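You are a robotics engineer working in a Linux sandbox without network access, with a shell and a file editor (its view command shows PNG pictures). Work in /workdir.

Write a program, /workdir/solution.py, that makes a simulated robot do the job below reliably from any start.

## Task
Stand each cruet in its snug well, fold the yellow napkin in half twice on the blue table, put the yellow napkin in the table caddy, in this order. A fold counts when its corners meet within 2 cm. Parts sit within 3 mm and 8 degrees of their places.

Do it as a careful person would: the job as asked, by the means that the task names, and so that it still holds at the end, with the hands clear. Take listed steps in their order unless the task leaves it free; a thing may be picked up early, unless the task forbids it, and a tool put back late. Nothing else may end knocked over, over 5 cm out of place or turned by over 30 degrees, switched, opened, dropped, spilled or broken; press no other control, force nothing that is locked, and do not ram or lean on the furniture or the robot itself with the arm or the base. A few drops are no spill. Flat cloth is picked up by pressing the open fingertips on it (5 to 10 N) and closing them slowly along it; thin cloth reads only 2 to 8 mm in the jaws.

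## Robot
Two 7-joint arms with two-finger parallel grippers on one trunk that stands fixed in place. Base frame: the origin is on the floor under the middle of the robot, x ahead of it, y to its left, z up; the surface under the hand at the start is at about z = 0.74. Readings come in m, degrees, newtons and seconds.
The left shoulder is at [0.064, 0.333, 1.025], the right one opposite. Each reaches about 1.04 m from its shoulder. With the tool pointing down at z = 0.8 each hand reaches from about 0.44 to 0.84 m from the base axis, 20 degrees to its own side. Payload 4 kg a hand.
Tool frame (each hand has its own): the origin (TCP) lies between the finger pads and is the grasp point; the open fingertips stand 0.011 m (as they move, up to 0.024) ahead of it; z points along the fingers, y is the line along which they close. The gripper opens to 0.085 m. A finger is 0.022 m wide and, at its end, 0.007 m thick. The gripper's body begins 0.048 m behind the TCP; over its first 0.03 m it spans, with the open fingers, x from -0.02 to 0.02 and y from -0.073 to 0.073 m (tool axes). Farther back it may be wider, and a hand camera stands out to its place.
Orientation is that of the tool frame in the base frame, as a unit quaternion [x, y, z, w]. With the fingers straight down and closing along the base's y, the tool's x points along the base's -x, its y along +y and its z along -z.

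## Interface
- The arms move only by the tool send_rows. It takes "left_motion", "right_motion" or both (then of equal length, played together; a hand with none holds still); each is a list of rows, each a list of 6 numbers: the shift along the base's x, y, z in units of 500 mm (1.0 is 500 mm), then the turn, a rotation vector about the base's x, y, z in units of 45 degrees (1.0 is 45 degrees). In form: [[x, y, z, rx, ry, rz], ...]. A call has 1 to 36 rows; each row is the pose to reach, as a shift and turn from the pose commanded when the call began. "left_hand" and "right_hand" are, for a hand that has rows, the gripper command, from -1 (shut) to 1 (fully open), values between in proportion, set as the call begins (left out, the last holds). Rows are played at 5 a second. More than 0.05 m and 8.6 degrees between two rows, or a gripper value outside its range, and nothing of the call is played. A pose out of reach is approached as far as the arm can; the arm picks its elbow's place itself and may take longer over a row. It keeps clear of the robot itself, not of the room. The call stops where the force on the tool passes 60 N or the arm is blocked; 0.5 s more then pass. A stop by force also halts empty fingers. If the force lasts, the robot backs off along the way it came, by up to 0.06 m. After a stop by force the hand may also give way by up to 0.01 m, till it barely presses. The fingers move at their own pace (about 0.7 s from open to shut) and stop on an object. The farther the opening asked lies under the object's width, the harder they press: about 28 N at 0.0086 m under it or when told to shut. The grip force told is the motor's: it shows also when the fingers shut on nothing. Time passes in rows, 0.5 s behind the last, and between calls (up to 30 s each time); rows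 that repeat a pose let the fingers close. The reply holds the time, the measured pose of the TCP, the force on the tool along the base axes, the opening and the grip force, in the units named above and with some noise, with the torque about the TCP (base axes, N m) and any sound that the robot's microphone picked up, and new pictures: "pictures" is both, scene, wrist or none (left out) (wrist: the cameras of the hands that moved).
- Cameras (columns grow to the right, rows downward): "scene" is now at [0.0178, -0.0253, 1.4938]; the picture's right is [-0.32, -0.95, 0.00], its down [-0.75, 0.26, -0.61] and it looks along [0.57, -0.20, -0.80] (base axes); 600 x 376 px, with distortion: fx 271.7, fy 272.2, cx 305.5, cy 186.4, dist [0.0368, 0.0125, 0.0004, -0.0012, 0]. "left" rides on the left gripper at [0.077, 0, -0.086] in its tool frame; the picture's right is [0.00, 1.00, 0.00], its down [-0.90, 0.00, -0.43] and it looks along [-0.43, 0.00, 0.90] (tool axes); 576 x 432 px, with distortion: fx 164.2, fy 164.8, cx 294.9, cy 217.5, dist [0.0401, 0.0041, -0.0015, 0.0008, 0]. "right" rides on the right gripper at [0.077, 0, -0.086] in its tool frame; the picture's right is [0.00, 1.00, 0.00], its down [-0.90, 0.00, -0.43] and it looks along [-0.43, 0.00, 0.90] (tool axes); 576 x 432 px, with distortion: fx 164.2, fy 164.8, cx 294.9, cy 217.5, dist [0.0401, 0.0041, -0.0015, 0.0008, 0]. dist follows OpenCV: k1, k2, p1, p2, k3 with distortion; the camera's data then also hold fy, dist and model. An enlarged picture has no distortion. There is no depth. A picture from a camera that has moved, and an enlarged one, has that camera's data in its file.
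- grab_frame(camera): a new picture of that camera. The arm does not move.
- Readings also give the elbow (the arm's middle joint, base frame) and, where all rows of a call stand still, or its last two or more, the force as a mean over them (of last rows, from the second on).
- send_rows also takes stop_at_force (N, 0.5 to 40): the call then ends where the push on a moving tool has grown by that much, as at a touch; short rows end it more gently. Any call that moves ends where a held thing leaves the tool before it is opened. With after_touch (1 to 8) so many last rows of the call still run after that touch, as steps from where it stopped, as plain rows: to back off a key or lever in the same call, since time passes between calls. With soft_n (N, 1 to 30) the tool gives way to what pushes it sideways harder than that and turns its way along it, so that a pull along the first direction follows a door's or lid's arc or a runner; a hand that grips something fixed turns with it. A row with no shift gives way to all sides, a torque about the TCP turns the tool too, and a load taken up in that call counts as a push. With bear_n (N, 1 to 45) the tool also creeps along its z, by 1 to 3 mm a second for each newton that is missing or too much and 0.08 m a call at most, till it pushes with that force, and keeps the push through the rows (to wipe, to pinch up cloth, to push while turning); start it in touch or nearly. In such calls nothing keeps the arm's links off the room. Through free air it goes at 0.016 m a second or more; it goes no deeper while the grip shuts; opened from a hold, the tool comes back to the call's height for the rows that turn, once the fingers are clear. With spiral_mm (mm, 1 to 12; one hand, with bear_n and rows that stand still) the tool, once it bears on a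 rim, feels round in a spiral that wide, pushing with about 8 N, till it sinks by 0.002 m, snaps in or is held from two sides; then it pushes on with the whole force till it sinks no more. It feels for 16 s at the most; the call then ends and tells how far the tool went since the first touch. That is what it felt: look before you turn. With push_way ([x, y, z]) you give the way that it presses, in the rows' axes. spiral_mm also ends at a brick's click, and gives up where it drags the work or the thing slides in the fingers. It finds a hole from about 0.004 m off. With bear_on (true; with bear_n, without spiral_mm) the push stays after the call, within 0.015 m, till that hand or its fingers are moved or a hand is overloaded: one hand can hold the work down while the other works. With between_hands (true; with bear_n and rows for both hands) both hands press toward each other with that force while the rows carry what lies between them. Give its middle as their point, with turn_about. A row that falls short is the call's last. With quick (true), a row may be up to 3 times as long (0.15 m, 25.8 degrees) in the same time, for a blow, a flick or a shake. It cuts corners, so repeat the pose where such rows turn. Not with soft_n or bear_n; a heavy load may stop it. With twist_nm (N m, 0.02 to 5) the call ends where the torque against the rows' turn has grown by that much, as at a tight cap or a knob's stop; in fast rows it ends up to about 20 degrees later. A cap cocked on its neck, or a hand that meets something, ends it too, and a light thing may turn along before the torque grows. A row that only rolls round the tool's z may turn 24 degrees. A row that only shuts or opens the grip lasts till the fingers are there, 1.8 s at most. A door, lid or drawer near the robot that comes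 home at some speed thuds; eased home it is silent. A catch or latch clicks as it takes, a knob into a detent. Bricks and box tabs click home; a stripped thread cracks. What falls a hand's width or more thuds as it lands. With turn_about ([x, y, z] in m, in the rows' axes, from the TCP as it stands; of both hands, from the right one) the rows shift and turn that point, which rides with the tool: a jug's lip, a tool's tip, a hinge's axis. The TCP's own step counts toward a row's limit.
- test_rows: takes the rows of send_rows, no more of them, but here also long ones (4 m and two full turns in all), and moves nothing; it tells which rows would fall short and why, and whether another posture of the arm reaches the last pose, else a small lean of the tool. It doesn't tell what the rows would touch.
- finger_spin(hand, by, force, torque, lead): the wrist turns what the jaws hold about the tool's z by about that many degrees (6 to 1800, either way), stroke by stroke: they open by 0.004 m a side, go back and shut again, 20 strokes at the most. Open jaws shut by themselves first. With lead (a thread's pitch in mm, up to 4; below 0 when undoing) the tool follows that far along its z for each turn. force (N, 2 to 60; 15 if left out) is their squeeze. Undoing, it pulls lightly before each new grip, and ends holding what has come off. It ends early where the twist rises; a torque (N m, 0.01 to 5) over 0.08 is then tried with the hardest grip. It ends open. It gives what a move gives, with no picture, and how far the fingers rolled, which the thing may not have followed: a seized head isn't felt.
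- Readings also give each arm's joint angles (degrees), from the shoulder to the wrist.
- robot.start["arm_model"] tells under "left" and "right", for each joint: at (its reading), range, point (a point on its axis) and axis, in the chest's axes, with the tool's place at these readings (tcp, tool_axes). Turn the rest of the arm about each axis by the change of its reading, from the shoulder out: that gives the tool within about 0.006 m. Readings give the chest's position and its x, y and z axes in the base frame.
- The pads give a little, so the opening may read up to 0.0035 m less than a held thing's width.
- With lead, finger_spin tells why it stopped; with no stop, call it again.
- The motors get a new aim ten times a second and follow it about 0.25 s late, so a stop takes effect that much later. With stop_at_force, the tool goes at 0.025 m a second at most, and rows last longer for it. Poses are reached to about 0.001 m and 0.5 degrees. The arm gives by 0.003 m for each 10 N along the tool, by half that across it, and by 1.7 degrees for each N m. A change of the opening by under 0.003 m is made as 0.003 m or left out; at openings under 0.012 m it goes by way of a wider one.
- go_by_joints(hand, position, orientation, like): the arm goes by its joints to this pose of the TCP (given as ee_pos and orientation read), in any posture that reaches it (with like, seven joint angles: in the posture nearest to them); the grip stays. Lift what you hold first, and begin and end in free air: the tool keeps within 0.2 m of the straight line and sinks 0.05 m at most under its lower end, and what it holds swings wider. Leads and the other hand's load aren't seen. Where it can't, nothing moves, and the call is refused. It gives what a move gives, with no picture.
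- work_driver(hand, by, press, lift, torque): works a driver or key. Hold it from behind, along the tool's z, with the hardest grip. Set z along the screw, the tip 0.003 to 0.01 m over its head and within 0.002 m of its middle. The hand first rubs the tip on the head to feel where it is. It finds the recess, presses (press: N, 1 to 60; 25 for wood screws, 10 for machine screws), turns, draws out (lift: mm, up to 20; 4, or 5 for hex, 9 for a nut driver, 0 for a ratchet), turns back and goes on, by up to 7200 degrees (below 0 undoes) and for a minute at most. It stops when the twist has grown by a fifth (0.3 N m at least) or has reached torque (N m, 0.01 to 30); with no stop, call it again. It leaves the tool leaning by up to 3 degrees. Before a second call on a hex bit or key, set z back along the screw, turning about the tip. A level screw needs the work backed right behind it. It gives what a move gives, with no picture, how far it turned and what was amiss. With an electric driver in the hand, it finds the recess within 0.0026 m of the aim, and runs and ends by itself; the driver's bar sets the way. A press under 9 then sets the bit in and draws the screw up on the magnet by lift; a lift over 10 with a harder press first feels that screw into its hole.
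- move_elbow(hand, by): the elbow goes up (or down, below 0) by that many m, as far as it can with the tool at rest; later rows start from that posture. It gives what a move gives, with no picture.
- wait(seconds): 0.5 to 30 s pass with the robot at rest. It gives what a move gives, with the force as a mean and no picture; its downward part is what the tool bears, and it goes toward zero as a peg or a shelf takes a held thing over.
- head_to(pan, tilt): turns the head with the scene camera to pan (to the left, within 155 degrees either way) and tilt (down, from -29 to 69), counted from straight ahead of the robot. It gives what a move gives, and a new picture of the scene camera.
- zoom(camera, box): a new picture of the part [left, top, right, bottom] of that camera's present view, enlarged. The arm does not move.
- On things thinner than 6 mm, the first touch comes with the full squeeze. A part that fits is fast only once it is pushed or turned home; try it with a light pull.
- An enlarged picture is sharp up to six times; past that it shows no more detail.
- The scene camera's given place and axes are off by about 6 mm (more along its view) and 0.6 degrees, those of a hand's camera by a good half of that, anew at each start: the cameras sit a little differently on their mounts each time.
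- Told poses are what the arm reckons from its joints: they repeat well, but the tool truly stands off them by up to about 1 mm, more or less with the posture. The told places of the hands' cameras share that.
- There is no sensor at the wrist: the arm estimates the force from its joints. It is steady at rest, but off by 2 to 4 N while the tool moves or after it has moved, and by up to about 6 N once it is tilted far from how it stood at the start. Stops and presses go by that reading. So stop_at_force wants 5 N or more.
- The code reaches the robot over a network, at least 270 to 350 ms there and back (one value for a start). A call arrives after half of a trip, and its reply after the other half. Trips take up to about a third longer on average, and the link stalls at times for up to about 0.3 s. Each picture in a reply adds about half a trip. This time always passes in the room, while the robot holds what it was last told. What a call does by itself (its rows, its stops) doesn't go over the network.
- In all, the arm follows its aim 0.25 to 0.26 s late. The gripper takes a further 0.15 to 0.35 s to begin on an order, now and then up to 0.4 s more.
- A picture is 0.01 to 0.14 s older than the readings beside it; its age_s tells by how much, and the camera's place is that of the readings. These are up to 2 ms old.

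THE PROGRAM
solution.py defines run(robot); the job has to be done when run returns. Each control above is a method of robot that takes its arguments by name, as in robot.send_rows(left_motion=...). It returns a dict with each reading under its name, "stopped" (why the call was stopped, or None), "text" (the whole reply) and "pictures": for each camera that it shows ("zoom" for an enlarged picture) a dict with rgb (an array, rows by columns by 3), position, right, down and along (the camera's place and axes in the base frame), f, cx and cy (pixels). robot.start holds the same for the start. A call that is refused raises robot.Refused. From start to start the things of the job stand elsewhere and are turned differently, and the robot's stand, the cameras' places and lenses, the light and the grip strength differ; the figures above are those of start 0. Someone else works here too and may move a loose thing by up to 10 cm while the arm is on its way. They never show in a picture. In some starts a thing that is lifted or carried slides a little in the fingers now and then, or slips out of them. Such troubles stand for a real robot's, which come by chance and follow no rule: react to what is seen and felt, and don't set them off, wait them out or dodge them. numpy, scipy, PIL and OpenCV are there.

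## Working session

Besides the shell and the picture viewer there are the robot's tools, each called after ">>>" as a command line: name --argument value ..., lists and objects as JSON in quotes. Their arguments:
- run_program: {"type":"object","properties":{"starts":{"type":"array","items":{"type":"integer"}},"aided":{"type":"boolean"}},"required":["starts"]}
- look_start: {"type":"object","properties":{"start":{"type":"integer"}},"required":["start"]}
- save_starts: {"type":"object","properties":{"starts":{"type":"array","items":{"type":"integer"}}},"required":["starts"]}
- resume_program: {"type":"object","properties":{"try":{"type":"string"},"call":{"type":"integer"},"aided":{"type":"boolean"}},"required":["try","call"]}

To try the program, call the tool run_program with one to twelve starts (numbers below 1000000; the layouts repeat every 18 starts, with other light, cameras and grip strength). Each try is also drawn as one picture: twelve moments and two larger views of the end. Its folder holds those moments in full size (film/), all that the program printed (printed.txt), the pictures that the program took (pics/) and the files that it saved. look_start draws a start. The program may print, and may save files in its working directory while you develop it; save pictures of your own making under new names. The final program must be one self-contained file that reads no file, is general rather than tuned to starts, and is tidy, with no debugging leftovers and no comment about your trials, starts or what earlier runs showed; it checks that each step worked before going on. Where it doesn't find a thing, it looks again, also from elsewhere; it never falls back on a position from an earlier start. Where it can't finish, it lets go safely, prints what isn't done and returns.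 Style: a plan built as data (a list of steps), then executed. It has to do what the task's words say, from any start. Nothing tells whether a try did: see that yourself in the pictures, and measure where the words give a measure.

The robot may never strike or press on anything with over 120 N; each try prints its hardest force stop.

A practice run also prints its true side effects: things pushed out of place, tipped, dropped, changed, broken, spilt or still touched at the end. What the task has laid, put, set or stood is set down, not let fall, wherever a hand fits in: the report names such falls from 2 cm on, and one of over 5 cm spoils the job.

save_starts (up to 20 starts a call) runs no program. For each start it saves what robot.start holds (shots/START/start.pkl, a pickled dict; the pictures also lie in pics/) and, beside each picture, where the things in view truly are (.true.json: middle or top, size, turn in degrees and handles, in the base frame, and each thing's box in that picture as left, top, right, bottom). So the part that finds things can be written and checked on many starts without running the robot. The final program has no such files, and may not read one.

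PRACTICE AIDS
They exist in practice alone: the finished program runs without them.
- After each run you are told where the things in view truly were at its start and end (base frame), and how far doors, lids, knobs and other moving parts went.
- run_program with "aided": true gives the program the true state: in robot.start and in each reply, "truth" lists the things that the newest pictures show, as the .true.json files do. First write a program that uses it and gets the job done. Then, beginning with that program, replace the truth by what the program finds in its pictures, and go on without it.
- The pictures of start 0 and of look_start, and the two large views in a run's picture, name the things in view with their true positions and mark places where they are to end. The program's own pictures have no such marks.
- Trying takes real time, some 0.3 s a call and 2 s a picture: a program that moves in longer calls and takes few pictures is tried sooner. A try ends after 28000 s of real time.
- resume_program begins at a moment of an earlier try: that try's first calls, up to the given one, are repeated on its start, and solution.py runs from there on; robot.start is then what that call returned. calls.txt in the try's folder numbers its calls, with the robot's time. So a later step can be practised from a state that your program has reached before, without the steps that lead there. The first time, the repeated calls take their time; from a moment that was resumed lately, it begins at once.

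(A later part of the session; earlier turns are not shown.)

```bash
cd /workdir && cat src/seen.py && cat src/dev.py
```

```text
# ---------------------------------------------------------------- the table's edge and the napkin

SIDE = 0.34
INWARD = np.array([1.0, 0.0])


def toward(angle):
    return heading(angle)[..., :2]


class Edge(namedtuple("Edge", "x y yaw")):
    """The table's near edge. A place is a pair: inward from the edge, and along it to the left."""

    def point(self, place, height=0.0):
        return np.array([self.x, self.y, TABLE_Z + height]) + np.asarray(place) @ heading(self.yaw + np.array([0, 90]))

    def place(self, point):
        return (point[..., :2] - [self.x, self.y]) @ toward(self.yaw + np.array([0, 90])).T

    def chart(self, middle, cell=0.001):
        """A chart whose cells are places, reaching a little beyond the edge."""
        chart = Chart((-0.06, middle - 0.4), (0.5, middle + 0.4), cell)
        chart.places, chart.xy = chart.xy, self.point(chart.xy)[..., :2]
        return chart


def side_of(corners):
    """The middle of the side from the left to the right corner, and the angle of its inward normal."""
    return corners.mean(0), angle_of(corners[0] - corners[1]) - 90


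def near_edge(table):
    """The side of the table's outline that faces the robot."""
    corners = cv2.boxPoints(cv2.minAreaRect(table)).astype(float)
    sides = (corners + np.roll(corners, 1, 0)) / 2
    inward = max(unit(corners.mean(0) - sides), key=lambda way: way @ corners.mean(0))
    return Edge(*(inward * (table @ inward).min()), angle_of(inward))


def fit_edge(view, edge, middle):
    """The straight line at which the blue ends, near a guess of it; None if too little of it shows."""
    chart = edge.chart(middle)
    rgb, seen = (part[:100] for part in chart.draw(view, TABLE_Z))
    blue = cv2.GaussianBlur(rgb.astype(np.float32), (0, 0), 1.0) @ np.float32([-1, 0, 1])
    if not seen[-1].any():
        return None
    blue = blue > 0.5 * np.percentile(blue[-1][seen[-1]], 85)
    first = ndimage.minimum_filter1d(blue, 9, axis=0, origin=-4).argmax(0)
    columns = np.flatnonzero((first > 3) & seen[first - 4, np.arange(len(first))])
    inward, along = chart.places[first[columns], columns].T
    lines = [(start, slope) for start in np.arange(-0.04, 0.03, 0.001) for slope in np.arange(-0.06, 0.061, 0.004)]
    on_line = max((np.abs(inward - start - slope * (along - middle)) < 0.0012 for start, slope in lines), key=np.sum)
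    if on_line.sum() < 120:
        return None
    slope, start = np.polyfit(along[on_line], inward[on_line] - chart.cell / 2, 1)
    return Edge(*edge.point((start, 0))[:2], edge.yaw - np.degrees(np.arctan(slope)))


def disc(radius):
    size = 2 * int(round(radius)) + 1
    return cv2.getStructuringElement(cv2.MORPH_ELLIPSE, (size, size))


def largest(mask, weights=None):
    labels, count = ndimage.label(mask)
    sizes = np.bincount(labels.ravel(), None if weights is None else weights.ravel())[1:]
    return labels == 1 + sizes.argmax() if count else mask


def grown(mask, radius):
    return cv2.dilate(mask.astype(np.uint8), disc(radius)) > 0


def napkin_mask(rgb, seen, on_table, cell):
    """Where a chart shows the napkin, whose colours lie between its own white and its yellow, and where its white.

    The floor can have such colours too, so beyond the edge only that counts which continues the napkin's checks.
    """
    rgb = cv2.GaussianBlur(rgb.astype(np.float32), (0, 0), 0.7) + 6
    green, blue = rgb[..., 1] / rgb[..., 0], rgb[..., 2] / rgb[..., 0]
    yellow = seen & (green > 0.72) & (green - blue > 0.25)
    pale = seen & on_table & (np.abs(green - 1) < 0.14) & (np.abs(blue - green) < 0.16) & (rgb[..., 0] > 70)
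    checks = largest(grown(yellow & on_table, 0.012 / cell) & grown(pale, 0.012 / cell))
    if (checks & pale).sum() * cell ** 2 < 0.001:
        return np.zeros_like(seen), pale
    tone = rgb / np.median(rgb[checks & pale], 0)
    green, blue = tone[..., 1] / tone[..., 0], tone[..., 2] / tone[..., 0]
    redder = np.interp(blue, (0.25, 1.0), (0.82, 1.0)) - green
    cloth = seen & (redder < 0.07) & (blue < 1.22) & (tone[..., 0] > np.where(on_table, 0.15, 0.72))
    cloth = cv2.morphologyEx(cloth.astype(np.uint8), cv2.MORPH_OPEN, disc(0.003 / cell)) > 0
    mask = largest(cloth & on_table, (checks & yellow).astype(float))
    crossing = mask[on_table[:, 0].argmax() + 2]
    mask = largest(mask | cloth & ~on_table & crossing & grown(yellow & cloth & crossing, 0.02 / cell))
    mask = ndimage.binary_fill_holes(cv2.morphologyEx(mask.astype(np.uint8), cv2.MORPH_CLOSE, disc(0.012 / cell)))
    return mask, mask & checks & (tone[..., 0] > 0.8) & (blue > 0.88)


class Napkin:
    """The napkin as a picture shows it from above, in places from the table's edge."""

    def __init__(self, view, edge, middle, height=0.002, depth=1.0):
        self.chart = chart = edge.chart(middle)
        self.rgb, self.seen = chart.draw(view, TABLE_Z + height)
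        inward = chart.places[..., 0]
        self.mask, self.white = napkin_mask(self.rgb, self.seen & (inward < depth), inward > 0.002, chart.cell)
        self.area = self.mask.sum() * chart.cell ** 2
        DEV.napkin(self)  #dbg
        if self.area < 0.006:
            raise Failure("the napkin is not in sight")
        contour = max(cv2.findContours(self.mask.astype(np.uint8), cv2.RETR_EXTERNAL, cv2.CHAIN_APPROX_NONE)[0], key=len)
        self.outline = chart.places[contour[:, 0, 1], contour[:, 0, 0]]
        self.middle = chart.places[self.mask].mean(0)
        _, size, angle = cv2.minAreaRect(self.outline.astype(np.float32))
        self.length, self.width = max(size), min(size)
        self.angle = angle if size[0] > size[1] else angle - 90

    def corner(self, angle):
        """The corner that points toward `angle`, where straight lines through its two sides cross."""
        tip = self.outline[(self.outline @ toward(angle)).argmax()]
        around, normals, offsets = self.outline - tip, [], []
        for side in (90, -90):
            points = around[(norm(around) > 0.01) & (norm(around) < 0.06) & (around @ toward(angle + side) > 0)]
            if len(points) < 10:
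                return tip
            dx, dy, x, y = cv2.fitLine(np.float32(points * 1000), cv2.DIST_HUBER, 1.0, 0.01, 0.01).ravel()
            normals.append((-dy, dx))
            offsets.append((y * dx - x * dy) / 1000)
        crossing = np.linalg.lstsq(normals, offsets, rcond=None)[0]
        return tip + crossing if norm(crossing) < 0.02 else tip

    def near_corners(self):
        """The left and the right end of the side that faces the robot."""
        square = (self.angle + 45) % 90 - 45
        return np.array([self.corner(square + 135), self.corner(square - 135)])

    def lean(self):
        """By how many degrees the left and right sides lean to the left of square with the near side."""
        middle, angle = side_of(self.near_corners())
        depth, aside = toward(angle + np.array([0, 90])) @ (self.outline - middle).T
        sides = [(depth > 0.02) & (depth < 0.22) & (side * aside > 0.1) for side in (1, -1)]
        slopes = [np.polyfit(depth[side], aside[side], 1)[0] for side in sides if side.sum() > 20]
        return float(np.degrees(np.arctan(np.mean(slopes)))) if slopes else 0.0

    def near_side(self, along):
        """How far inward the napkin begins, over a finger's width at this place along the edge."""
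        columns = (np.abs(self.chart.places[0, :, 1] - along) < 0.01) & self.mask.any(0)
        return float(np.median(self.chart.places[self.mask[:, columns].argmax(0), 0, 0])) if columns.any() else 1.0

    def room(self):
        """From where to where along the edge the table is bare around the napkin, over the napkin's side."""
        inward, along = self.chart.places[..., 0], self.chart.places[0, :, 1]
        taken = self.seen & (blueness(self.rgb) < 0) & (inward > 0.01) & (inward < SIDE + 0.02)
        taken &= ~grown(self.mask, 5)
        taken = along[cv2.morphologyEx(taken.astype(np.uint8), cv2.MORPH_OPEN, disc(5)).any(0)]
        taken = taken[np.abs(taken - self.middle[1]) > 0.08]
        return taken[taken < self.middle[1]].max(initial=along[0]), taken[taken > self.middle[1]].min(initial=along[-1])

import pickle, os, sys
np.set_printoptions(precision=4, suppress=True, linewidth=200)
class Dev:
    def __init__(s): s.f=None; s.T={}; s.n=0; s.tag=''; s.last=None
    def log(s,*a):
        if s.f is None: s.f=open('log.txt','w')
        print(*a,file=s.f,flush=True)
    def truth(s,r):
        for t in r.get('truth') or []:
            if 'centre' in t: s.T[t['name']]=t
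    def off(s,c,st):
        t=s.T.get(c.name+' cruet')
        return '' if t is None else f"err {((st.foot+st.axis*c.height/2-t['centre'])*1000).round(1)}"
    def called(s,rig,name,args,r):
        s.n+=1; s.truth(r)
        if name=='zoom':
            p=dict(r['pictures']['zoom']); p['rgb']=cv2.imencode('.png',p['rgb'][...,::-1])[1]
            pickle.dump(dict(pic=p,cam=args['camera'],tag=s.tag,err=rig.camera_errors[args['camera']].copy(),truth=r.get('truth'),
                state={k:v for k,v in rig.state.items() if k not in('pictures','text','truth','arm_model')}),open(f'v{s.n:03d}_{s.tag}.pkl','wb'))
            s.log(s.n,'zoom',args['camera'],s.tag); return
        hs=[h for h in HANDS if h+'_motion' in args or args.get('hand')==h]
        st=rig.state
        s.log(s.n,name,'t',st['time'],{k:v for k,v in args.items() if 'motion' not in k and k not in('position','orientation','like')},
              *[f"{h} {st[h+'_ee_pos']} F {st[h+'_contact_force']} gap {st[h+'_finger_gap']} q {[round(x) for x in st[h+'_joint angles']]}" for h in hs],'STOP '+r['stopped'] if r.get('stopped') else '')
        extra=[l for l in r.get('text','').split('\n') if l.strip() and not l.startswith(('left','right','time','chest','head','truth','stopped'))]
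        if extra: s.log('     ',' | '.join(extra)[:400])
DEV=Dev()
def load_view(f,corrected=True):
    d=pickle.load(open(f,'rb')); p=dict(d['pic']); p['rgb']=np.ascontiguousarray(cv2.imdecode(p['rgb'],1)[...,::-1])
    v=Rig.view_of(p); v=v.corrected(d['err']) if corrected else v
    v.d=d; return v
import re
def start_no(): return int(re.findall(r'start(\d+)', os.getcwd())[-1])
def mm(v): return (np.array(v) * 1000).round().astype(int).tolist()
def own(job):
    c = np.array(DEV.T['yellow napkin']['own_corners']); return np.c_[job.edge.place(c), c[:, 2] - 0.74]
def spread(c): return mm(max(norm(a - b) for a in c for b in c))
def _corners(job, c):
    if 'yellow napkin' not in DEV.T: return mm(c)
    return f"{mm(c)} true {mm(own(job))}"
def _snap(job, tag):
    if 'yellow napkin' not in DEV.T: return
    old = DEV.tag; DEV.tag = old + tag; job.rig.look('scene', job.edge.point((0.15, job.lane)), 0.3); DEV.tag = old; DEV.log('R', tag, mm(own(job)))
def _napkin(n):
    if not DEV.save: return
    im = np.ascontiguousarray(n.rgb[..., ::-1] * n.seen[..., None]); cv2.drawContours(im, cv2.findContours(n.mask.astype(np.uint8), 0, 1)[0], -1, (0, 0, 255), 1)
    im[60, ::4] = (0, 255, 0); cv2.imwrite(f'n{DEV.n:03d}_{DEV.tag}.jpg', im[::-1, ::-1])
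DEV.corners = _corners; DEV.snap = _snap; DEV.mm = mm; DEV.napkin = _napkin; DEV.save = 'start' in os.getcwd()
def _folded(job, n):
    t = ''
    if 'yellow napkin' in DEV.T:
        c = own(job); t = f"c1-c0 {mm(c[1] - c[0])} c2-c3 {mm(c[2] - c[3])}" + (f" c3-c0 {mm(c[3] - c[0])} spread {spread(c)}" if n.length < 0.3 else '')
    print('fold', mm([n.length, n.width]), t); DEV.log('R fold', mm([n.length, n.width]), t)
DEV.folded = _folded
DEV.options = {}

def _fallen(job, cruet, choice):
    if choice.pose is None: DEV.log('R choice', cruet.name, None); return
    p, r = choice.pose; z = r.apply(UP)
    DEV.log('R choice', cruet.name, 'held' if job.held else 'lying', 'room', mm([choice.room]), 'at', mm(p), 'yaw', round(yaw_of(r)), 'tilt', round(tilt_of(r.inv().apply(UP))), 'lean', round(np.degrees(np.arcsin(r.apply([0, 1, 0])[2]))),
            'stands at', round(tilt_of(job.held.stance.axis if job.held else r.inv().apply(job.stances[cruet].axis))), DEV.T.get(cruet.name + ' cruet'))
DEV.fallen = _fallen
def _slide(job, slide, turned, a, b):
    c, st, _ = job.held; p, r = job.rig.pose('right'); t = DEV.T.get(c.name + ' cruet')
    DEV.log('R slide', c.name, (slide * 1000).round(1), round(turned, 1), round(a, 2), round(b, 2), '' if t is None else f"true {((t['centre'] - p - r.apply(st.point(c.height / 2))) * 1000).round(1)} tilt {t['tilt']}")
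DEV.slide = _slide
DEV.drop = lambda job, way: None
```

```bash
cd /workdir && for s in 8 224 15 3 4; do echo "== $s"; grep "^R" runs/035_start$s/log.txt | grep -v "R slide\|R choice\|R tips\|R hold\|R bare" | sed -n '/R lane/,$p' | cut -c1-230 | head -60; done
```

```text
== 8
R lane Edge(x=np.float64(0.4420287366120664), y=np.float64(0.0027976354227256276), yaw=np.float64(-0.279079161833615)) -0.5489084373859314 -0.09590843738593102 -0.3009084373859311
R spread -12.6 [[137, -241], [80, -707]] true [[274, -188, 1], [138, -240, 1], [145, -545, 7], [291, -487, 15]]
R spread 1.1 [[70, -126], [8, -449]] true [[312, -166, 2], [70, -129, 1], [36, -444, 1], [298, -462, 1]]
R spread -3.5 [[17, -134], [10, -462]] true [[324, -158, 1], [17, -141, 1], [37, -455, 1], [302, -454, 1]]
R stretch [41, -159] [277, -419] [350, 393]
R spread -5.6 [[16, -135], [22, -481]] true [[354, -145, 1], [17, -141, 1], [40, -469, 1], [325, -476, 1]]
R spread -6.5 [[-15, -131], [-8, -463]] true [[320, -143, 1], [-17, -136, -3], [-4, -464, -31], [294, -470, 1]]
R taken [0.0016, 0.0008] [[-15, -131], [-8, -463]] true [[320, -143, 1], [-10, -143, 17], [-2, -466, -19], [294, -470, 1]]
R FAIL fold the napkin in half the napkin slipped out of the fingers
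R FAIL fold the napkin in half the napkin is not in sight
R FAIL fold the napkin in half the napkin is not in sight
R FAIL fold the napkin in half the napkin is not in sight
== 224
R lane Edge(x=np.float64(0.4411252744755695), y=np.float64(0.0), yaw=np.float64(-0.0908153858288567)) -0.49486102826627254 -0.08986102826627218 -0.29236102826627236
R spread -12.1 [[138, -239], [78, -692]] true [[273, -185, 1], [137, -238, 1], [144, -543, 7], [290, -484, 15]]
R spread 0.7 [[69, -114], [2, -437]] true [[315, -159, 1], [67, -119, 1], [28, -432, 1], [293, -459, 1]]
R spread -3.9 [[17, -123], [11, -454]] true [[330, -154, 1], [16, -131, 1], [36, -446, 1], [298, -448, 1]]
R stretch [42, -148] [275, -412] [352, 393]
R spread -4.8 [[17, -125], [24, -471]] true [[352, -134, 1], [16, -133, 1], [39, -460, 1], [334, -465, 1]]
R spread -6.6 [[-17, -121], [-6, -455]] true [[320, -135, 1], [-17, -129, -3], [-5, -457, -31], [294, -465, 1]]
R spread -1.1 [[27, -119], [5, -457]] true [[362, -136, 1], [27, -127, 1], [4, -460, 1], [338, -465, 1]]
R stretch [51, -146] [318, -426] [387, 406]
R spread -4.1 [[34, -125], [13, -460]] true [[368, -156, 1], [35, -134, 1], [11, -463, 1], [336, -484, 1]]
R spread -6.8 [[-13, -123], [2, -462]] true [[323, -136, 1], [-15, -131, 0], [-14, -463, -11], [314, -464, 1]]
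R taken [0.0016, 0.0] [[-13, -123], [2, -462]] true [[323, -136, 1], [-9, -134, 16], [-14, -463, -10], [314, -464, 1]]
R FAIL fold the napkin in half the napkin's side was not caught
R spread -7.0 [[-14, -124], [3, -462]] true [[323, -136, 1], [-15, -131, 0], [-14, -463, -12], [314, -464, 1]]
R spread -3.6 [[29, -124], [26, -461]] true [[366, -136, 1], [29, -132, 1], [24, -463, 1], [356, -466, 1]]
R stretch [54, -149] [334, -428] [396, 406]
R spread -3.6 [[35, -129], [33, -467]] true [[369, -137, 1], [34, -138, 1], [32, -468, 1], [364, -469, 1]]
R spread -6.1 [[-16, -123], [-1, -462]] true [[321, -131, 1], [-18, -131, -1], [-15, -463, -8], [317, -460, 1]]
R taken [0.0016, 0.0016] [[-16, -123], [-1, -462]] true [[317, -132, 1], [-12, -133, 18], [0, -464, 16], [315, -462, 1]]
R hang [[-15, -129, 41], [-53, -132, 376], [-43, -463, 370], [-18, -458, 42]]
R lower [[16, -127], [20, -458]] true [[15, -130, 1], [238, -133, 148], [249, -465, 146], [22, -461, 1]]
R laid [[9, -128, 1], [9, -129, 22], [32, -461, 21], [25, -460, 1]]
R fold [353, 171] c1-c0 [-5, -2, 0] c2-c3 [-10, -3, 0]
R edge [[15, -232], [11, -359]] [[15, -212], [8, -379]] true [[347, -206, 1], [345, -200, 1], [15, -218, 1], [18, -228, 1]]
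R edge [[-20, -227], [-20, -353]] [[-23, -207], [-25, -373]] true [[314, -195, 1], [312, -189, 1], [-20, -214, -1], [-15, -224, -7]]
R taken [0.0016, 0.0019] [[-23, -207], [-25, -373]] true [[314, -195, 1], [312, -189, 1], [-12, -212, 25], [-4, -238, 11]]
R hang [[-40, -217, 40], [-27, -208, 50], [-48, -214, 380], [-47, -239, 365]]
R lower [[52, -192], [47, -359]] true [[51, -195, 1], [59, -195, 1], [242, -214, 154], [249, -240, 140]]
R laid [[43, -197, 1], [52, -196, 1], [44, -195, 30], [51, -220, 16]]
R fold [181, 180] c1-c0 [9, 1, 0] c2-c3 [-8, 22, -1] c3-c0 [3, -21, 2] spread 23
R edge [[35, -210], [31, -342]] [[32, -190], [27, -362]] true [[44, -197, 1], [53, -196, 1], [39, -196, 2], [47, -218, 3]]
R edge [[-26, -148], [-26, -275]] [[-29, -128], [-30, -295]] true [[-17, -134, 1], [-9, -133, 0], [-22, -134, 2], [-14, -156, 3]]
R taken [0.0032] [[-29, -128], [-30, -295]] true [[-10, -136, 21], [-5, -135, 12], [-16, -133, 27], [-8, -157, 16]]
R caddy [ 0.002 -0.004  1.5  ] 0.98
R option (1, 0, 0, 20, 0.12, 0)
R caddy [ 0.014 -0.004 -3.   ] 0.5
R laid [[117, 126, 41], [119, 128, 31], [112, 126, 49], [117, 105, 31]]
R caddy [-0.002  0.004 -1.5  ] 1.48
R fold [201, 183] c1-c0 [7, 3, 0] c2-c3 [-8, 20, 1] c3-c0 [8, -20, 2] spread 23
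R bay [-91, -81] [84, 86]
== 15
R lane Edge(x=np.float64(0.4443569265383365), y=np.float64(0.0), yaw=np.float64(-0.47346531213204157)) -0.5239589472287004 -0.08295894722870001 -0.2879589472287001
R spread -0.5 [[172, -174], [87, -479]] true [[314, -144, 1], [172, -171, 1], [87, -477, 1], [260, -445, 1]]
R spread 10.1 [[78, -112], [-18, -426]] true [[317, -141, 1], [75, -115, 1], [-21, -426, -2], [245, -441, 1]]
R spread 3.0 [[17, -117], [8, -448]] true [[347, -123, 1], [15, -123, 1], [6, -450, 1], [262, -416, 1]]
R stretch [41, -143] [271, -388] [337, 393]
R spread -6.0 [[23, -127], [41, -457]] true [[356, -129, 1], [23, -135, 1], [39, -459, 1], [307, -448, 1]]
R spread -5.4 [[-15, -121], [-15, -454]] true [[318, -132, 1], [-17, -129, 0], [-18, -455, -2], [254, -446, 1]]
R taken [0.0018, 0.0018] [[-15, -121], [-15, -454]] true [[318, -132, 1], [-10, -131, 18], [-11, -452, 21], [254, -446, 1]]
R hang [[-14, -125, 42], [-52, -128, 376], [-52, -456, 379], [-37, -443, 56]]
R lower [[21, -121], [34, -453]] true [[19, -123, 1], [239, -131, 149], [240, -455, 152], [32, -445, 18]]
R laid [[5, -121, 1], [20, -124, 23], [32, -449, 25], [34, -447, 10]]
R fold [355, 171] c1-c0 [8, -2, 1] c2-c3 [-3, -3, 1]
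R edge [[18, -226], [9, -352]] [[19, -206], [6, -372]] true [[349, -192, 1], [347, -200, 2], [17, -206, 2], [20, -209, 1]]
R edge [[-15, -223], [-18, -348]] [[-15, -203], [-21, -368]] true [[312, -173, 1], [310, -182, 2], [-21, -203, -2], [-17, -207, -4]]
R taken [0.0021, 0.0021] [[-15, -203], [-21, -368]] true [[312, -173, 1], [310, -182, 2], [-11, -205, 26], [-10, -221, 19]]
R hang [[-35, -184, 45], [-18, -191, 47], [-43, -208, 382], [-48, -224, 375]]
R lower [[44, -190], [50, -361]] true [[44, -192, 2], [47, -201, 1], [244, -208, 158], [244, -224, 150]]
R laid [[35, -196, 2], [40, -204, 1], [44, -191, 32], [44, -207, 24]]
R fold [183, 183] c1-c0 [5, -8, -1] c2-c3 [0, 13, 1] c3-c0 [2, -4, 1] spread 18
R edge [[35, -207], [33, -332]] [[35, -187], [32, -352]] true [[36, -196, 2], [41, -204, 1], [38, -187, 4], [38, -200, 3]]
R edge [[-24, -144], [-10, -285]] [[-24, -124], [-12, -305]] true [[-25, -135, -4], [-20, -143, -6], [-25, -126, 2], [-24, -139, 0]]
R edge [[19, -136], [5, -257]] [[22, -116], [1, -277]] true [[19, -127, 2], [23, -136, 1], [22, -119, 2], [21, -131, 3]]
R edge [[-25, -148], [-9, -288]] [[-26, -128], [-11, -308]] true [[-25, -138, -4], [-20, -146, -6], [-24, -129, 2], [-24, -142, 0]]
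R edge [[20, -135], [6, -257]] [[23, -115], [3, -277]] true [[20, -127, 2], [24, -136, 1], [23, -118, 2], [22, -131, 3]]
R edge [[-23, -146], [-18, -280]] [[-24, -126], [-16, -300]] true [[-25, -137, -4], [-20, -145, -6], [-24, -127, 2], [-24, -141, 0]]
R taken [0.0035] [[-24, -126], [-16, -300]] true [[-16, -137, 26], [-9, -155, 19], [-17, -129, 33], [-16, -145, 27]]
R caddy [-0.008 -0.002  0.   ] 0.98
R option (83, 0, 0, 20, 0.046, 0)
R caddy [ 0.008 -0.004  0.   ] 0.25
R FAIL put the napkin in the caddy the caddy is not in sight
R edge [[37, -143], [24, -272]] [[40, -123], [23, -292]] true [[34, -132, 2], [37, -139, 1], [40, -125, 4], [37, -138, 5]]
R edge [[-23, -133], [-25, -265]] [[-23, -113], [-28, -285]] true [[-28, -123, -7], [-23, -130, -10], [-24, -116, 3], [-26, -130, -1]]
R taken [0.0032] [[-23, -113], [-28, -285]] true [[-20, -122, 21], [-3, -143, 11], [-17, -118, 32], [-18, -132, 28]]
R caddy [0. 0. 0.] 1.01
R option (82, 0, 0, 20, 0.046, 0)
R caddy [ 0.008 -0.004  0.   ] 0.25
R FAIL put the napkin in the caddy the caddy is not in sight
R edge [[36, -129], [26, -256]] [[40, -109], [25, -276]] true [[34, -123, 2], [50, -141, 1], [42, -113, 17], [39, -128, 13]]
R edge [[-23, -138], [-25, -262]] [[-22, -118], [-27, -282]] true [[-26, -128, -9], [-7, -145, 0], [-23, -120, 5], [-24, -134, 1]]
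R taken [0.0035] [[-22, -118], [-27, -282]] true [[-19, -128, 22], [-4, -147, 10], [-15, -122, 33], [-18, -135, 28]]
R caddy [0. 0. 0.] 0.97
R option (83, 0, 0, 20, 0.046, 0)
R caddy [ 0.01  -0.004  0.   ] 0.26
R FAIL put the napkin in the caddy the caddy is not in sight
R edge [[36, -131], [25, -259]] [[40, -111], [25, -279]] true [[33, -125, 4], [50, -144, 1], [44, -115, 15], [40, -130, 13]]
R edge [[-22, -135], [-24, -264]] [[-21, -115], [-25, -284]] true [[-30, -129, -5], [-10, -145, 0], [-21, -119, 8], [-24, -133, 6]]
R taken [0.0035] [[-21, -115], [-25, -284]] true [[-21, -127, 26], [-3, -148, 13], [-13, -120, 30], [-16, -135, 26]]
R caddy [0. 0. 0.] 0.96
R option (82, 0, 0, 20, 0.046, 0)
R caddy [ 0.01  -0.006  0.   ] 0.24
R FAIL put the napkin in the caddy the caddy is not in sight
== 3
R lane Edge(x=np.float64(0.38985242627513916), y=np.float64(0.003677826751909544), yaw=np.float64(-0.16042384292430278)) -0.6127129326082847 -0.2147129326082844 -0.41371293260828457
R spread -0.6 [[173, -278], [88, -583]] true [[318, -249, 1], [175, -276, 1], [89, -581, 1], [261, -550, 1]]
R spread 11.9 [[74, -238], [-4, -556]] true [[316, -249, 1], [73, -241, 1], [-3, -556, 1], [261, -550, 1]]
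R spread 4.2 [[16, -245], [12, -575]] true [[327, -235, 1], [19, -251, 1], [12, -575, 1], [265, -539, 1]]
R stretch [41, -270] [272, -511] [334, 393]
R spread -5.2 [[23, -254], [46, -589]] true [[363, -257, 1], [26, -262, 1], [45, -590, 1], [314, -574, 1]]
R spread -4.8 [[-15, -244], [-16, -583]] true [[323, -260, 1], [-14, -253, 0], [-17, -584, -3], [254, -574, 1]]
R taken [0.0015, 0.0015] [[-15, -244], [-16, -583]] true [[323, -260, 1], [-8, -255, 16], [-10, -580, 19], [254, -574, 1]]
R hang [[-14, -249, 38], [-50, -254, 373], [-52, -580, 377], [-42, -568, 54]]
R lower [[18, -243], [35, -582]] true [[19, -246, 1], [242, -255, 146], [241, -580, 149], [31, -568, 17]]
R laid [[8, -243, 1], [21, -246, 20], [32, -572, 24], [33, -572, 12]]
R fold [355, 171] c1-c0 [10, -2, 1] c2-c3 [-4, -2, 1]
R edge [[14, -357], [8, -483]] [[16, -337], [7, -503]] true [[349, -322, 1], [347, -332, 2], [17, -337, 2], [19, -340, 1]]
R edge [[-15, -347], [-20, -473]] [[-15, -327], [-24, -493]] true [[319, -307, 1], [317, -317, 2], [-16, -327, -1], [-14, -331, -2]]
R taken [0.002, 0.002] [[-15, -327], [-24, -493]] true [[319, -307, 1], [317, -317, 2], [-6, -331, 28], [-7, -344, 18]]
R hang [[-39, -312, 42], [-27, -326, 43], [-39, -334, 380], [-45, -348, 372]]
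R lower [[44, -315], [50, -495]] true [[46, -318, 2], [50, -326, 1], [249, -335, 156], [247, -349, 147]]
R laid [[39, -321, 2], [44, -329, 1], [49, -316, 31], [47, -331, 22]]
R fold [184, 182] c1-c0 [5, -9, -1] c2-c3 [0, 12, -1] c3-c0 [2, -6, 1] spread 15
R edge [[36, -331], [31, -457]] [[37, -311], [29, -477]] true [[38, -320, 2], [43, -328, 1], [40, -314, 2], [40, -326, 3]]
R edge [[-26, -271], [-20, -405]] [[-27, -251], [-22, -425]] true [[-22, -260, -5], [-17, -268, -5], [-22, -252, 2], [-21, -266, -2]]
R taken [0.0036] [[-27, -251], [-22, -425]] true [[-14, -263, 23], [-6, -275, 16], [-16, -255, 32], [-14, -269, 24]]
R caddy [ 0.004 -0.006  0.   ] 0.79
R option (13, 0, 0, 20, 0.046, 0)
R caddy [0.    0.002 0.   ] 0.39
R laid [[189, -26, 43], [195, -34, 32], [188, -19, 53], [190, -31, 43]]
R caddy [-0.002  0.006  0.   ] 0.99
R fold [185, 176] c1-c0 [10, -3, -1] c2-c3 [-2, 13, 5] c3-c0 [2, -2, 1] spread 19
R bay [-91, -83] [82, 84]
== 4
R lane Edge(x=np.float64(0.43914586399973826), y=np.float64(-0.009758779481524323), yaw=np.float64(0.10446629286276488)) -0.5145875980162227 -0.06558759801622227 -0.2705875980162223
R spread -0.6 [[117, -185], [20, -482]] true [[264, -163, 1], [121, -182, 1], [19, -482, 1], [191, -459, 1]]
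R spread 4.2 [[95, -101], [-10, -411]] true [[272, -160, 1], [95, -104, 1], [-12, -382, -70], [176, -455, 1]]
R spread -0.6 [[18, -100], [-8, -429]] true [[275, -154, 1], [18, -106, 1], [-9, -419, -69], [180, -452, 1]]
R stretch [41, -126] [189, -425] [333, 393]
R spread -6.8 [[21, -117], [31, -446]] true [[278, -141, 1], [26, -127, 1], [29, -449, 1], [298, -452, 1]]
R spread -6.1 [[-14, -105], [-16, -438]] true [[289, -143, 1], [-11, -113, 0], [-18, -440, -2], [255, -446, 1]]
R taken [0.0017, 0.0017] [[-14, -105], [-16, -438]] true [[289, -143, 1], [-5, -116, 14], [-9, -436, 20], [255, -446, 1]]
R hang [[-7, -110, 37], [-49, -112, 371], [-50, -437, 377], [-30, -433, 47]]
R lower [[18, -103], [20, -428]] true [[19, -105, 1], [244, -113, 145], [241, -438, 151], [22, -433, 5]]
R laid [[11, -103, 1], [16, -107, 20], [24, -431, 25], [26, -433, 5]]
R fold [355, 171] c1-c0 [1, -2, 1] c2-c3 [-9, -3, 0]
R edge [[16, -213], [10, -342]] [[17, -193], [8, -362]] true [[348, -183, 1], [346, -184, 2], [17, -194, 1], [20, -203, 1]]
R edge [[-17, -203], [-22, -329]] [[-17, -183], [-27, -349]] true [[316, -165, 1], [314, -166, 2], [-19, -184, -2], [-15, -194, -4]]
R taken [0.002, 0.0023] [[-17, -183], [-27, -349]] true [[316, -165, 1], [314, -166, 2], [-8, -186, 28], [-7, -205, 17]]
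R hang [[-40, -185, 40], [-18, -188, 45], [-41, -188, 380], [-46, -208, 371]]
R lower [[40, -181], [49, -346]] true [[43, -183, 1], [51, -185, 1], [247, -190, 157], [247, -209, 146]]
R laid [[40, -183, 1], [49, -186, 1], [45, -181, 32], [44, -200, 21]]
R fold [183, 180] c1-c0 [9, -3, -1] c2-c3 [1, 13, 1] c3-c0 [-2, -8, 1] spread 13
R edge [[34, -197], [27, -332]] [[33, -177], [24, -352]] true [[39, -183, 2], [48, -186, 1], [38, -178, 4], [37, -191, 3]]
R edge [[-24, -125], [-25, -254]] [[-25, -105], [-30, -274]] true [[-21, -113, -1], [-12, -115, 0], [-23, -108, 2], [-23, -120, 0]]
R taken [0.0033] [[-25, -105], [-30, -274]] true [[-16, -115, 21], [-10, -118, 11], [-14, -110, 30], [-15, -122, 25]]
R caddy [ 0.012 -0.01   4.5  ] 0.9
R option (-4, 0, 0, 20, 0.12, 0)
R caddy [ 0.042 -0.006  0.   ] 0.43
R laid [[129, 167, 45], [131, 165, 32], [133, 169, 52], [129, 159, 45]]
R caddy [-0.004  0.002  0.   ] 1.45
R fold [178, 172] c1-c0 [8, -2, -1] c2-c3 [2, 9, 0] c3-c0 [3, -5, 1] spread 9
R bay [-81, -89] [84, 81]
```

```bash
cd /workdir && cat src/x11.py src/x13.py src/x14.py; cat mv.py; cat lg.py; cat lib.py
```

```text
def fake_seated(job):
    job.stances = {c: None for c in CRUETS}; job.seated = set(CRUETS)
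def build_plan():
    return [Step("table", find_table, (), 2), Step("wells", measure_wells, (), 3), Step("fake", fake_seated, (), 1),
        Step("find the napkin", find_napkin, (), 3),
        Step("fold the napkin in half", fold_once, (), 4),
        Step("check the first fold", check_fold, (FIRST_FOLD,), 2),
        Step("turn the folded napkin", turn_strip, (), 3),
        Step("fold the napkin in half again", fold_again, (), 4),
        Step("check the second fold", check_fold, (SECOND_FOLD,), 2),
        Step("put the napkin in the caddy", put_in_caddy, (), 4),
        Step("check the napkin in the caddy", check_caddy, (), 2)]


def build_plan():
    return [Step("table", find_table, (), 2), Step("wells", measure_wells, (), 3), Step("find the cruets", find_cruets, (), 2),
        *(Step(f"stand cruet {number} of {len(CRUETS)} in its well", stand_cruets, (number,), 8) for number in range(1, len(CRUETS) + 1))]
_dropped = set()
def _drop(job, way):
    c = job.held.cruet; k = CRUETS.index(c)
    if c in _dropped or (start_no() + k) % 2: return
    _dropped.add(c); rng = np.random.default_rng(start_no() * 10 + k); rig = job.rig
    d = norm(way[-1][0] - way[0][0]); s = rng.uniform(0, 0.1) / d if rng.random() < 0.75 else rng.uniform(0, 0.7)
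    i = min(int(s * 39), 28); j = min(39, i + int(0.1 / d * 39))
    rig.move("right", way[0], way[i], step=0.035, hold=0)
    rig.move("right", way[j], step=0.035, hold=0, grip=c.diameter + 0.008); rig.grip("right", 0.0)
    DEV.log("R DROPPED", c.name, mm(way[i][0]))
    rig.call("wait", seconds=1.0); check_hold(job)
DEV.drop = _drop
import sys,glob,re,pickle,cv2,numpy as np
# usage: mv.py runglob tagregex W cols
fs=[f for d in sorted(glob.glob(f'runs/{sys.argv[1]}'),key=lambda d:(d[:8],int(re.findall(r'start(\d+)',d)[0]))) for f in sorted(glob.glob(d+'/v*.pkl')) if re.search(sys.argv[2],f.split('/')[-1][:-4])]
W=int(sys.argv[3]); cols=int(sys.argv[4]); H=W*3//4; rows=[]
for f in fs:
    im=cv2.imdecode(pickle.load(open(f,'rb'))['pic']['rgb'],1); s=min(W/im.shape[1],H/im.shape[0]); im=cv2.resize(im,None,fx=s,fy=s,interpolation=cv2.INTER_AREA)
    o=np.zeros((H,W,3),np.uint8); o[:im.shape[0],:im.shape[1]]=im[:H,:W]
    cv2.putText(o,f.split('start')[1][:-4],(3,12),0,0.42,(0,0,255),1); rows.append(o)
while len(rows)%cols: rows.append(rows[0]*0)
cv2.imwrite('my/a.png',np.vstack([np.hstack(rows[i:i+cols]) for i in range(0,len(rows),cols)])); print(len(fs))
import sys,re,glob
# lg.py run pattern before after
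L=open(glob.glob(f'runs/{sys.argv[1]}/log.txt')[0]).read().split('\n')
b,a=int(sys.argv[3]),int(sys.argv[4]); last=-1
for i,l in enumerate(L):
    if re.search(sys.argv[2],l):
        for j in range(max(i-b,last+1),min(len(L),i+a+1)):
            s=L[j].replace('send_rows ','').replace("'",'').replace('right_hand','rh').replace('left_hand','lh').replace('stopped in row','row').replace('the force on the tool changed by as much as was asked','force')
            s=re.sub(r'(\d\.\d{4})\d+',r'\1',s); s=re.sub(r'; the commanded pose.*','',s)
            if len(sys.argv)<6: s=re.sub(r' q \[[^\]]*\]','',s)
            print(s[:210]); last=j
import sys,glob,os
def load(*parts):
    g={}
    for p in parts: exec(compile(open(f'/workdir/src/{p}.py').read(),f'/workdir/src/{p}.py','exec'),g)
    g['DEV'].f=open(os.devnull,'w')
    sys._getframe(1).f_globals.update({k:v for k,v in g.items() if not k.startswith('__')})
    return g
```

```bash
cd /workdir && cat nv.py; ls runs/035_start8/n*.jpg runs/035_start224/n*.jpg | head -40; python - <<'E'
import cv2,glob,numpy as np
fs=sorted(glob.glob('runs/035_start8/n*spread*.jpg'))[:5]+sorted(glob.glob('runs/035_start224/n*spread*.jpg'))[:7]
ims=[]
for f in fs:
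    im=cv2.imread(f)[100:,150:700].copy(); cv2.putText(im,f[9:],(3,14),0,0.5,(0,0,255),1); ims.append(im)
cv2.imwrite('my/a.png',cv2.resize(np.vstack([np.hstack(ims[i:i+4]) for i in range(0,12,4)]),None,fx=0.85,fy=0.85,interpolation=cv2.INTER_AREA))
E
```

```text
import sys,glob,re,cv2,numpy as np
# usage: nv.py runglob tagregex W cols  (napkin charts)
fs=[f for d in sorted(glob.glob(f'runs/{sys.argv[1]}'),key=lambda d:(d[:8],int(re.findall(r'start(\d+)',d)[0]))) for f in sorted(glob.glob(d+'/n*.jpg')) if re.search(sys.argv[2],f.split('/')[-1][:-4])]
W=int(sys.argv[3]); cols=int(sys.argv[4]); rows=[]
for f in fs:
    im=cv2.imread(f)[80:,130:-130]; im=cv2.resize(im,(W,W*8//9),interpolation=cv2.INTER_AREA); cv2.putText(im,f.split('start')[1][:-4],(3,12),0,0.42,(0,255,0),1); rows.append(im)
while len(rows)%cols: rows.append(rows[0]*0)
cv2.imwrite('my/a.png',np.vstack([np.hstack(rows[i:i+cols]) for i in range(0,len(rows),cols)])); print(len(fs))
runs/035_start224/n153_table.jpg
runs/035_start224/n155_table.jpg
runs/035_start224/n158_spread.jpg
runs/035_start224/n165_spread.jpg
runs/035_start224/n174_spread.jpg
runs/035_start224/n183_spread.jpg
runs/035_start224/n192_spread.jpg
runs/035_start224/n201_spread.jpg
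runs/035_start224/n210_spread.jpg
runs/035_start224/n219_spread.jpg
runs/035_start224/n220_f1H.jpg
runs/035_start224/n234_spread.jpg
runs/035_start224/n243_spread.jpg
runs/035_start224/n252_spread.jpg
runs/035_start224/n261_spread.jpg
runs/035_start224/n262_f1H.jpg
runs/035_start224/n274_f1HHH.jpg
runs/035_start224/n282_done.jpg
runs/035_start224/n284_turn.jpg
runs/035_start224/n291_edge.jpg
runs/035_start224/n298_edge.jpg
runs/035_start224/n299_f2H.jpg
runs/035_start224/n311_f2HHH.jpg
runs/035_start224/n319_done.jpg
runs/035_start224/n323_table.jpg
runs/035_start224/n325_edge.jpg
runs/035_start224/n332_edge.jpg
runs/035_start224/n333_f3H.jpg
runs/035_start224/n354_incaddy.jpg
runs/035_start8/n169_table.jpg
runs/035_start8/n171_table.jpg
runs/035_start8/n174_spread.jpg
runs/035_start8/n181_spread.jpg
runs/035_start8/n190_spread.jpg
runs/035_start8/n199_spread.jpg
runs/035_start8/n208_spread.jpg
runs/035_start8/n209_f1H.jpg
runs/035_start8/n226_spread.jpg
runs/035_start8/n229_spread.jpg
runs/035_start8/n232_spread.jpg
```

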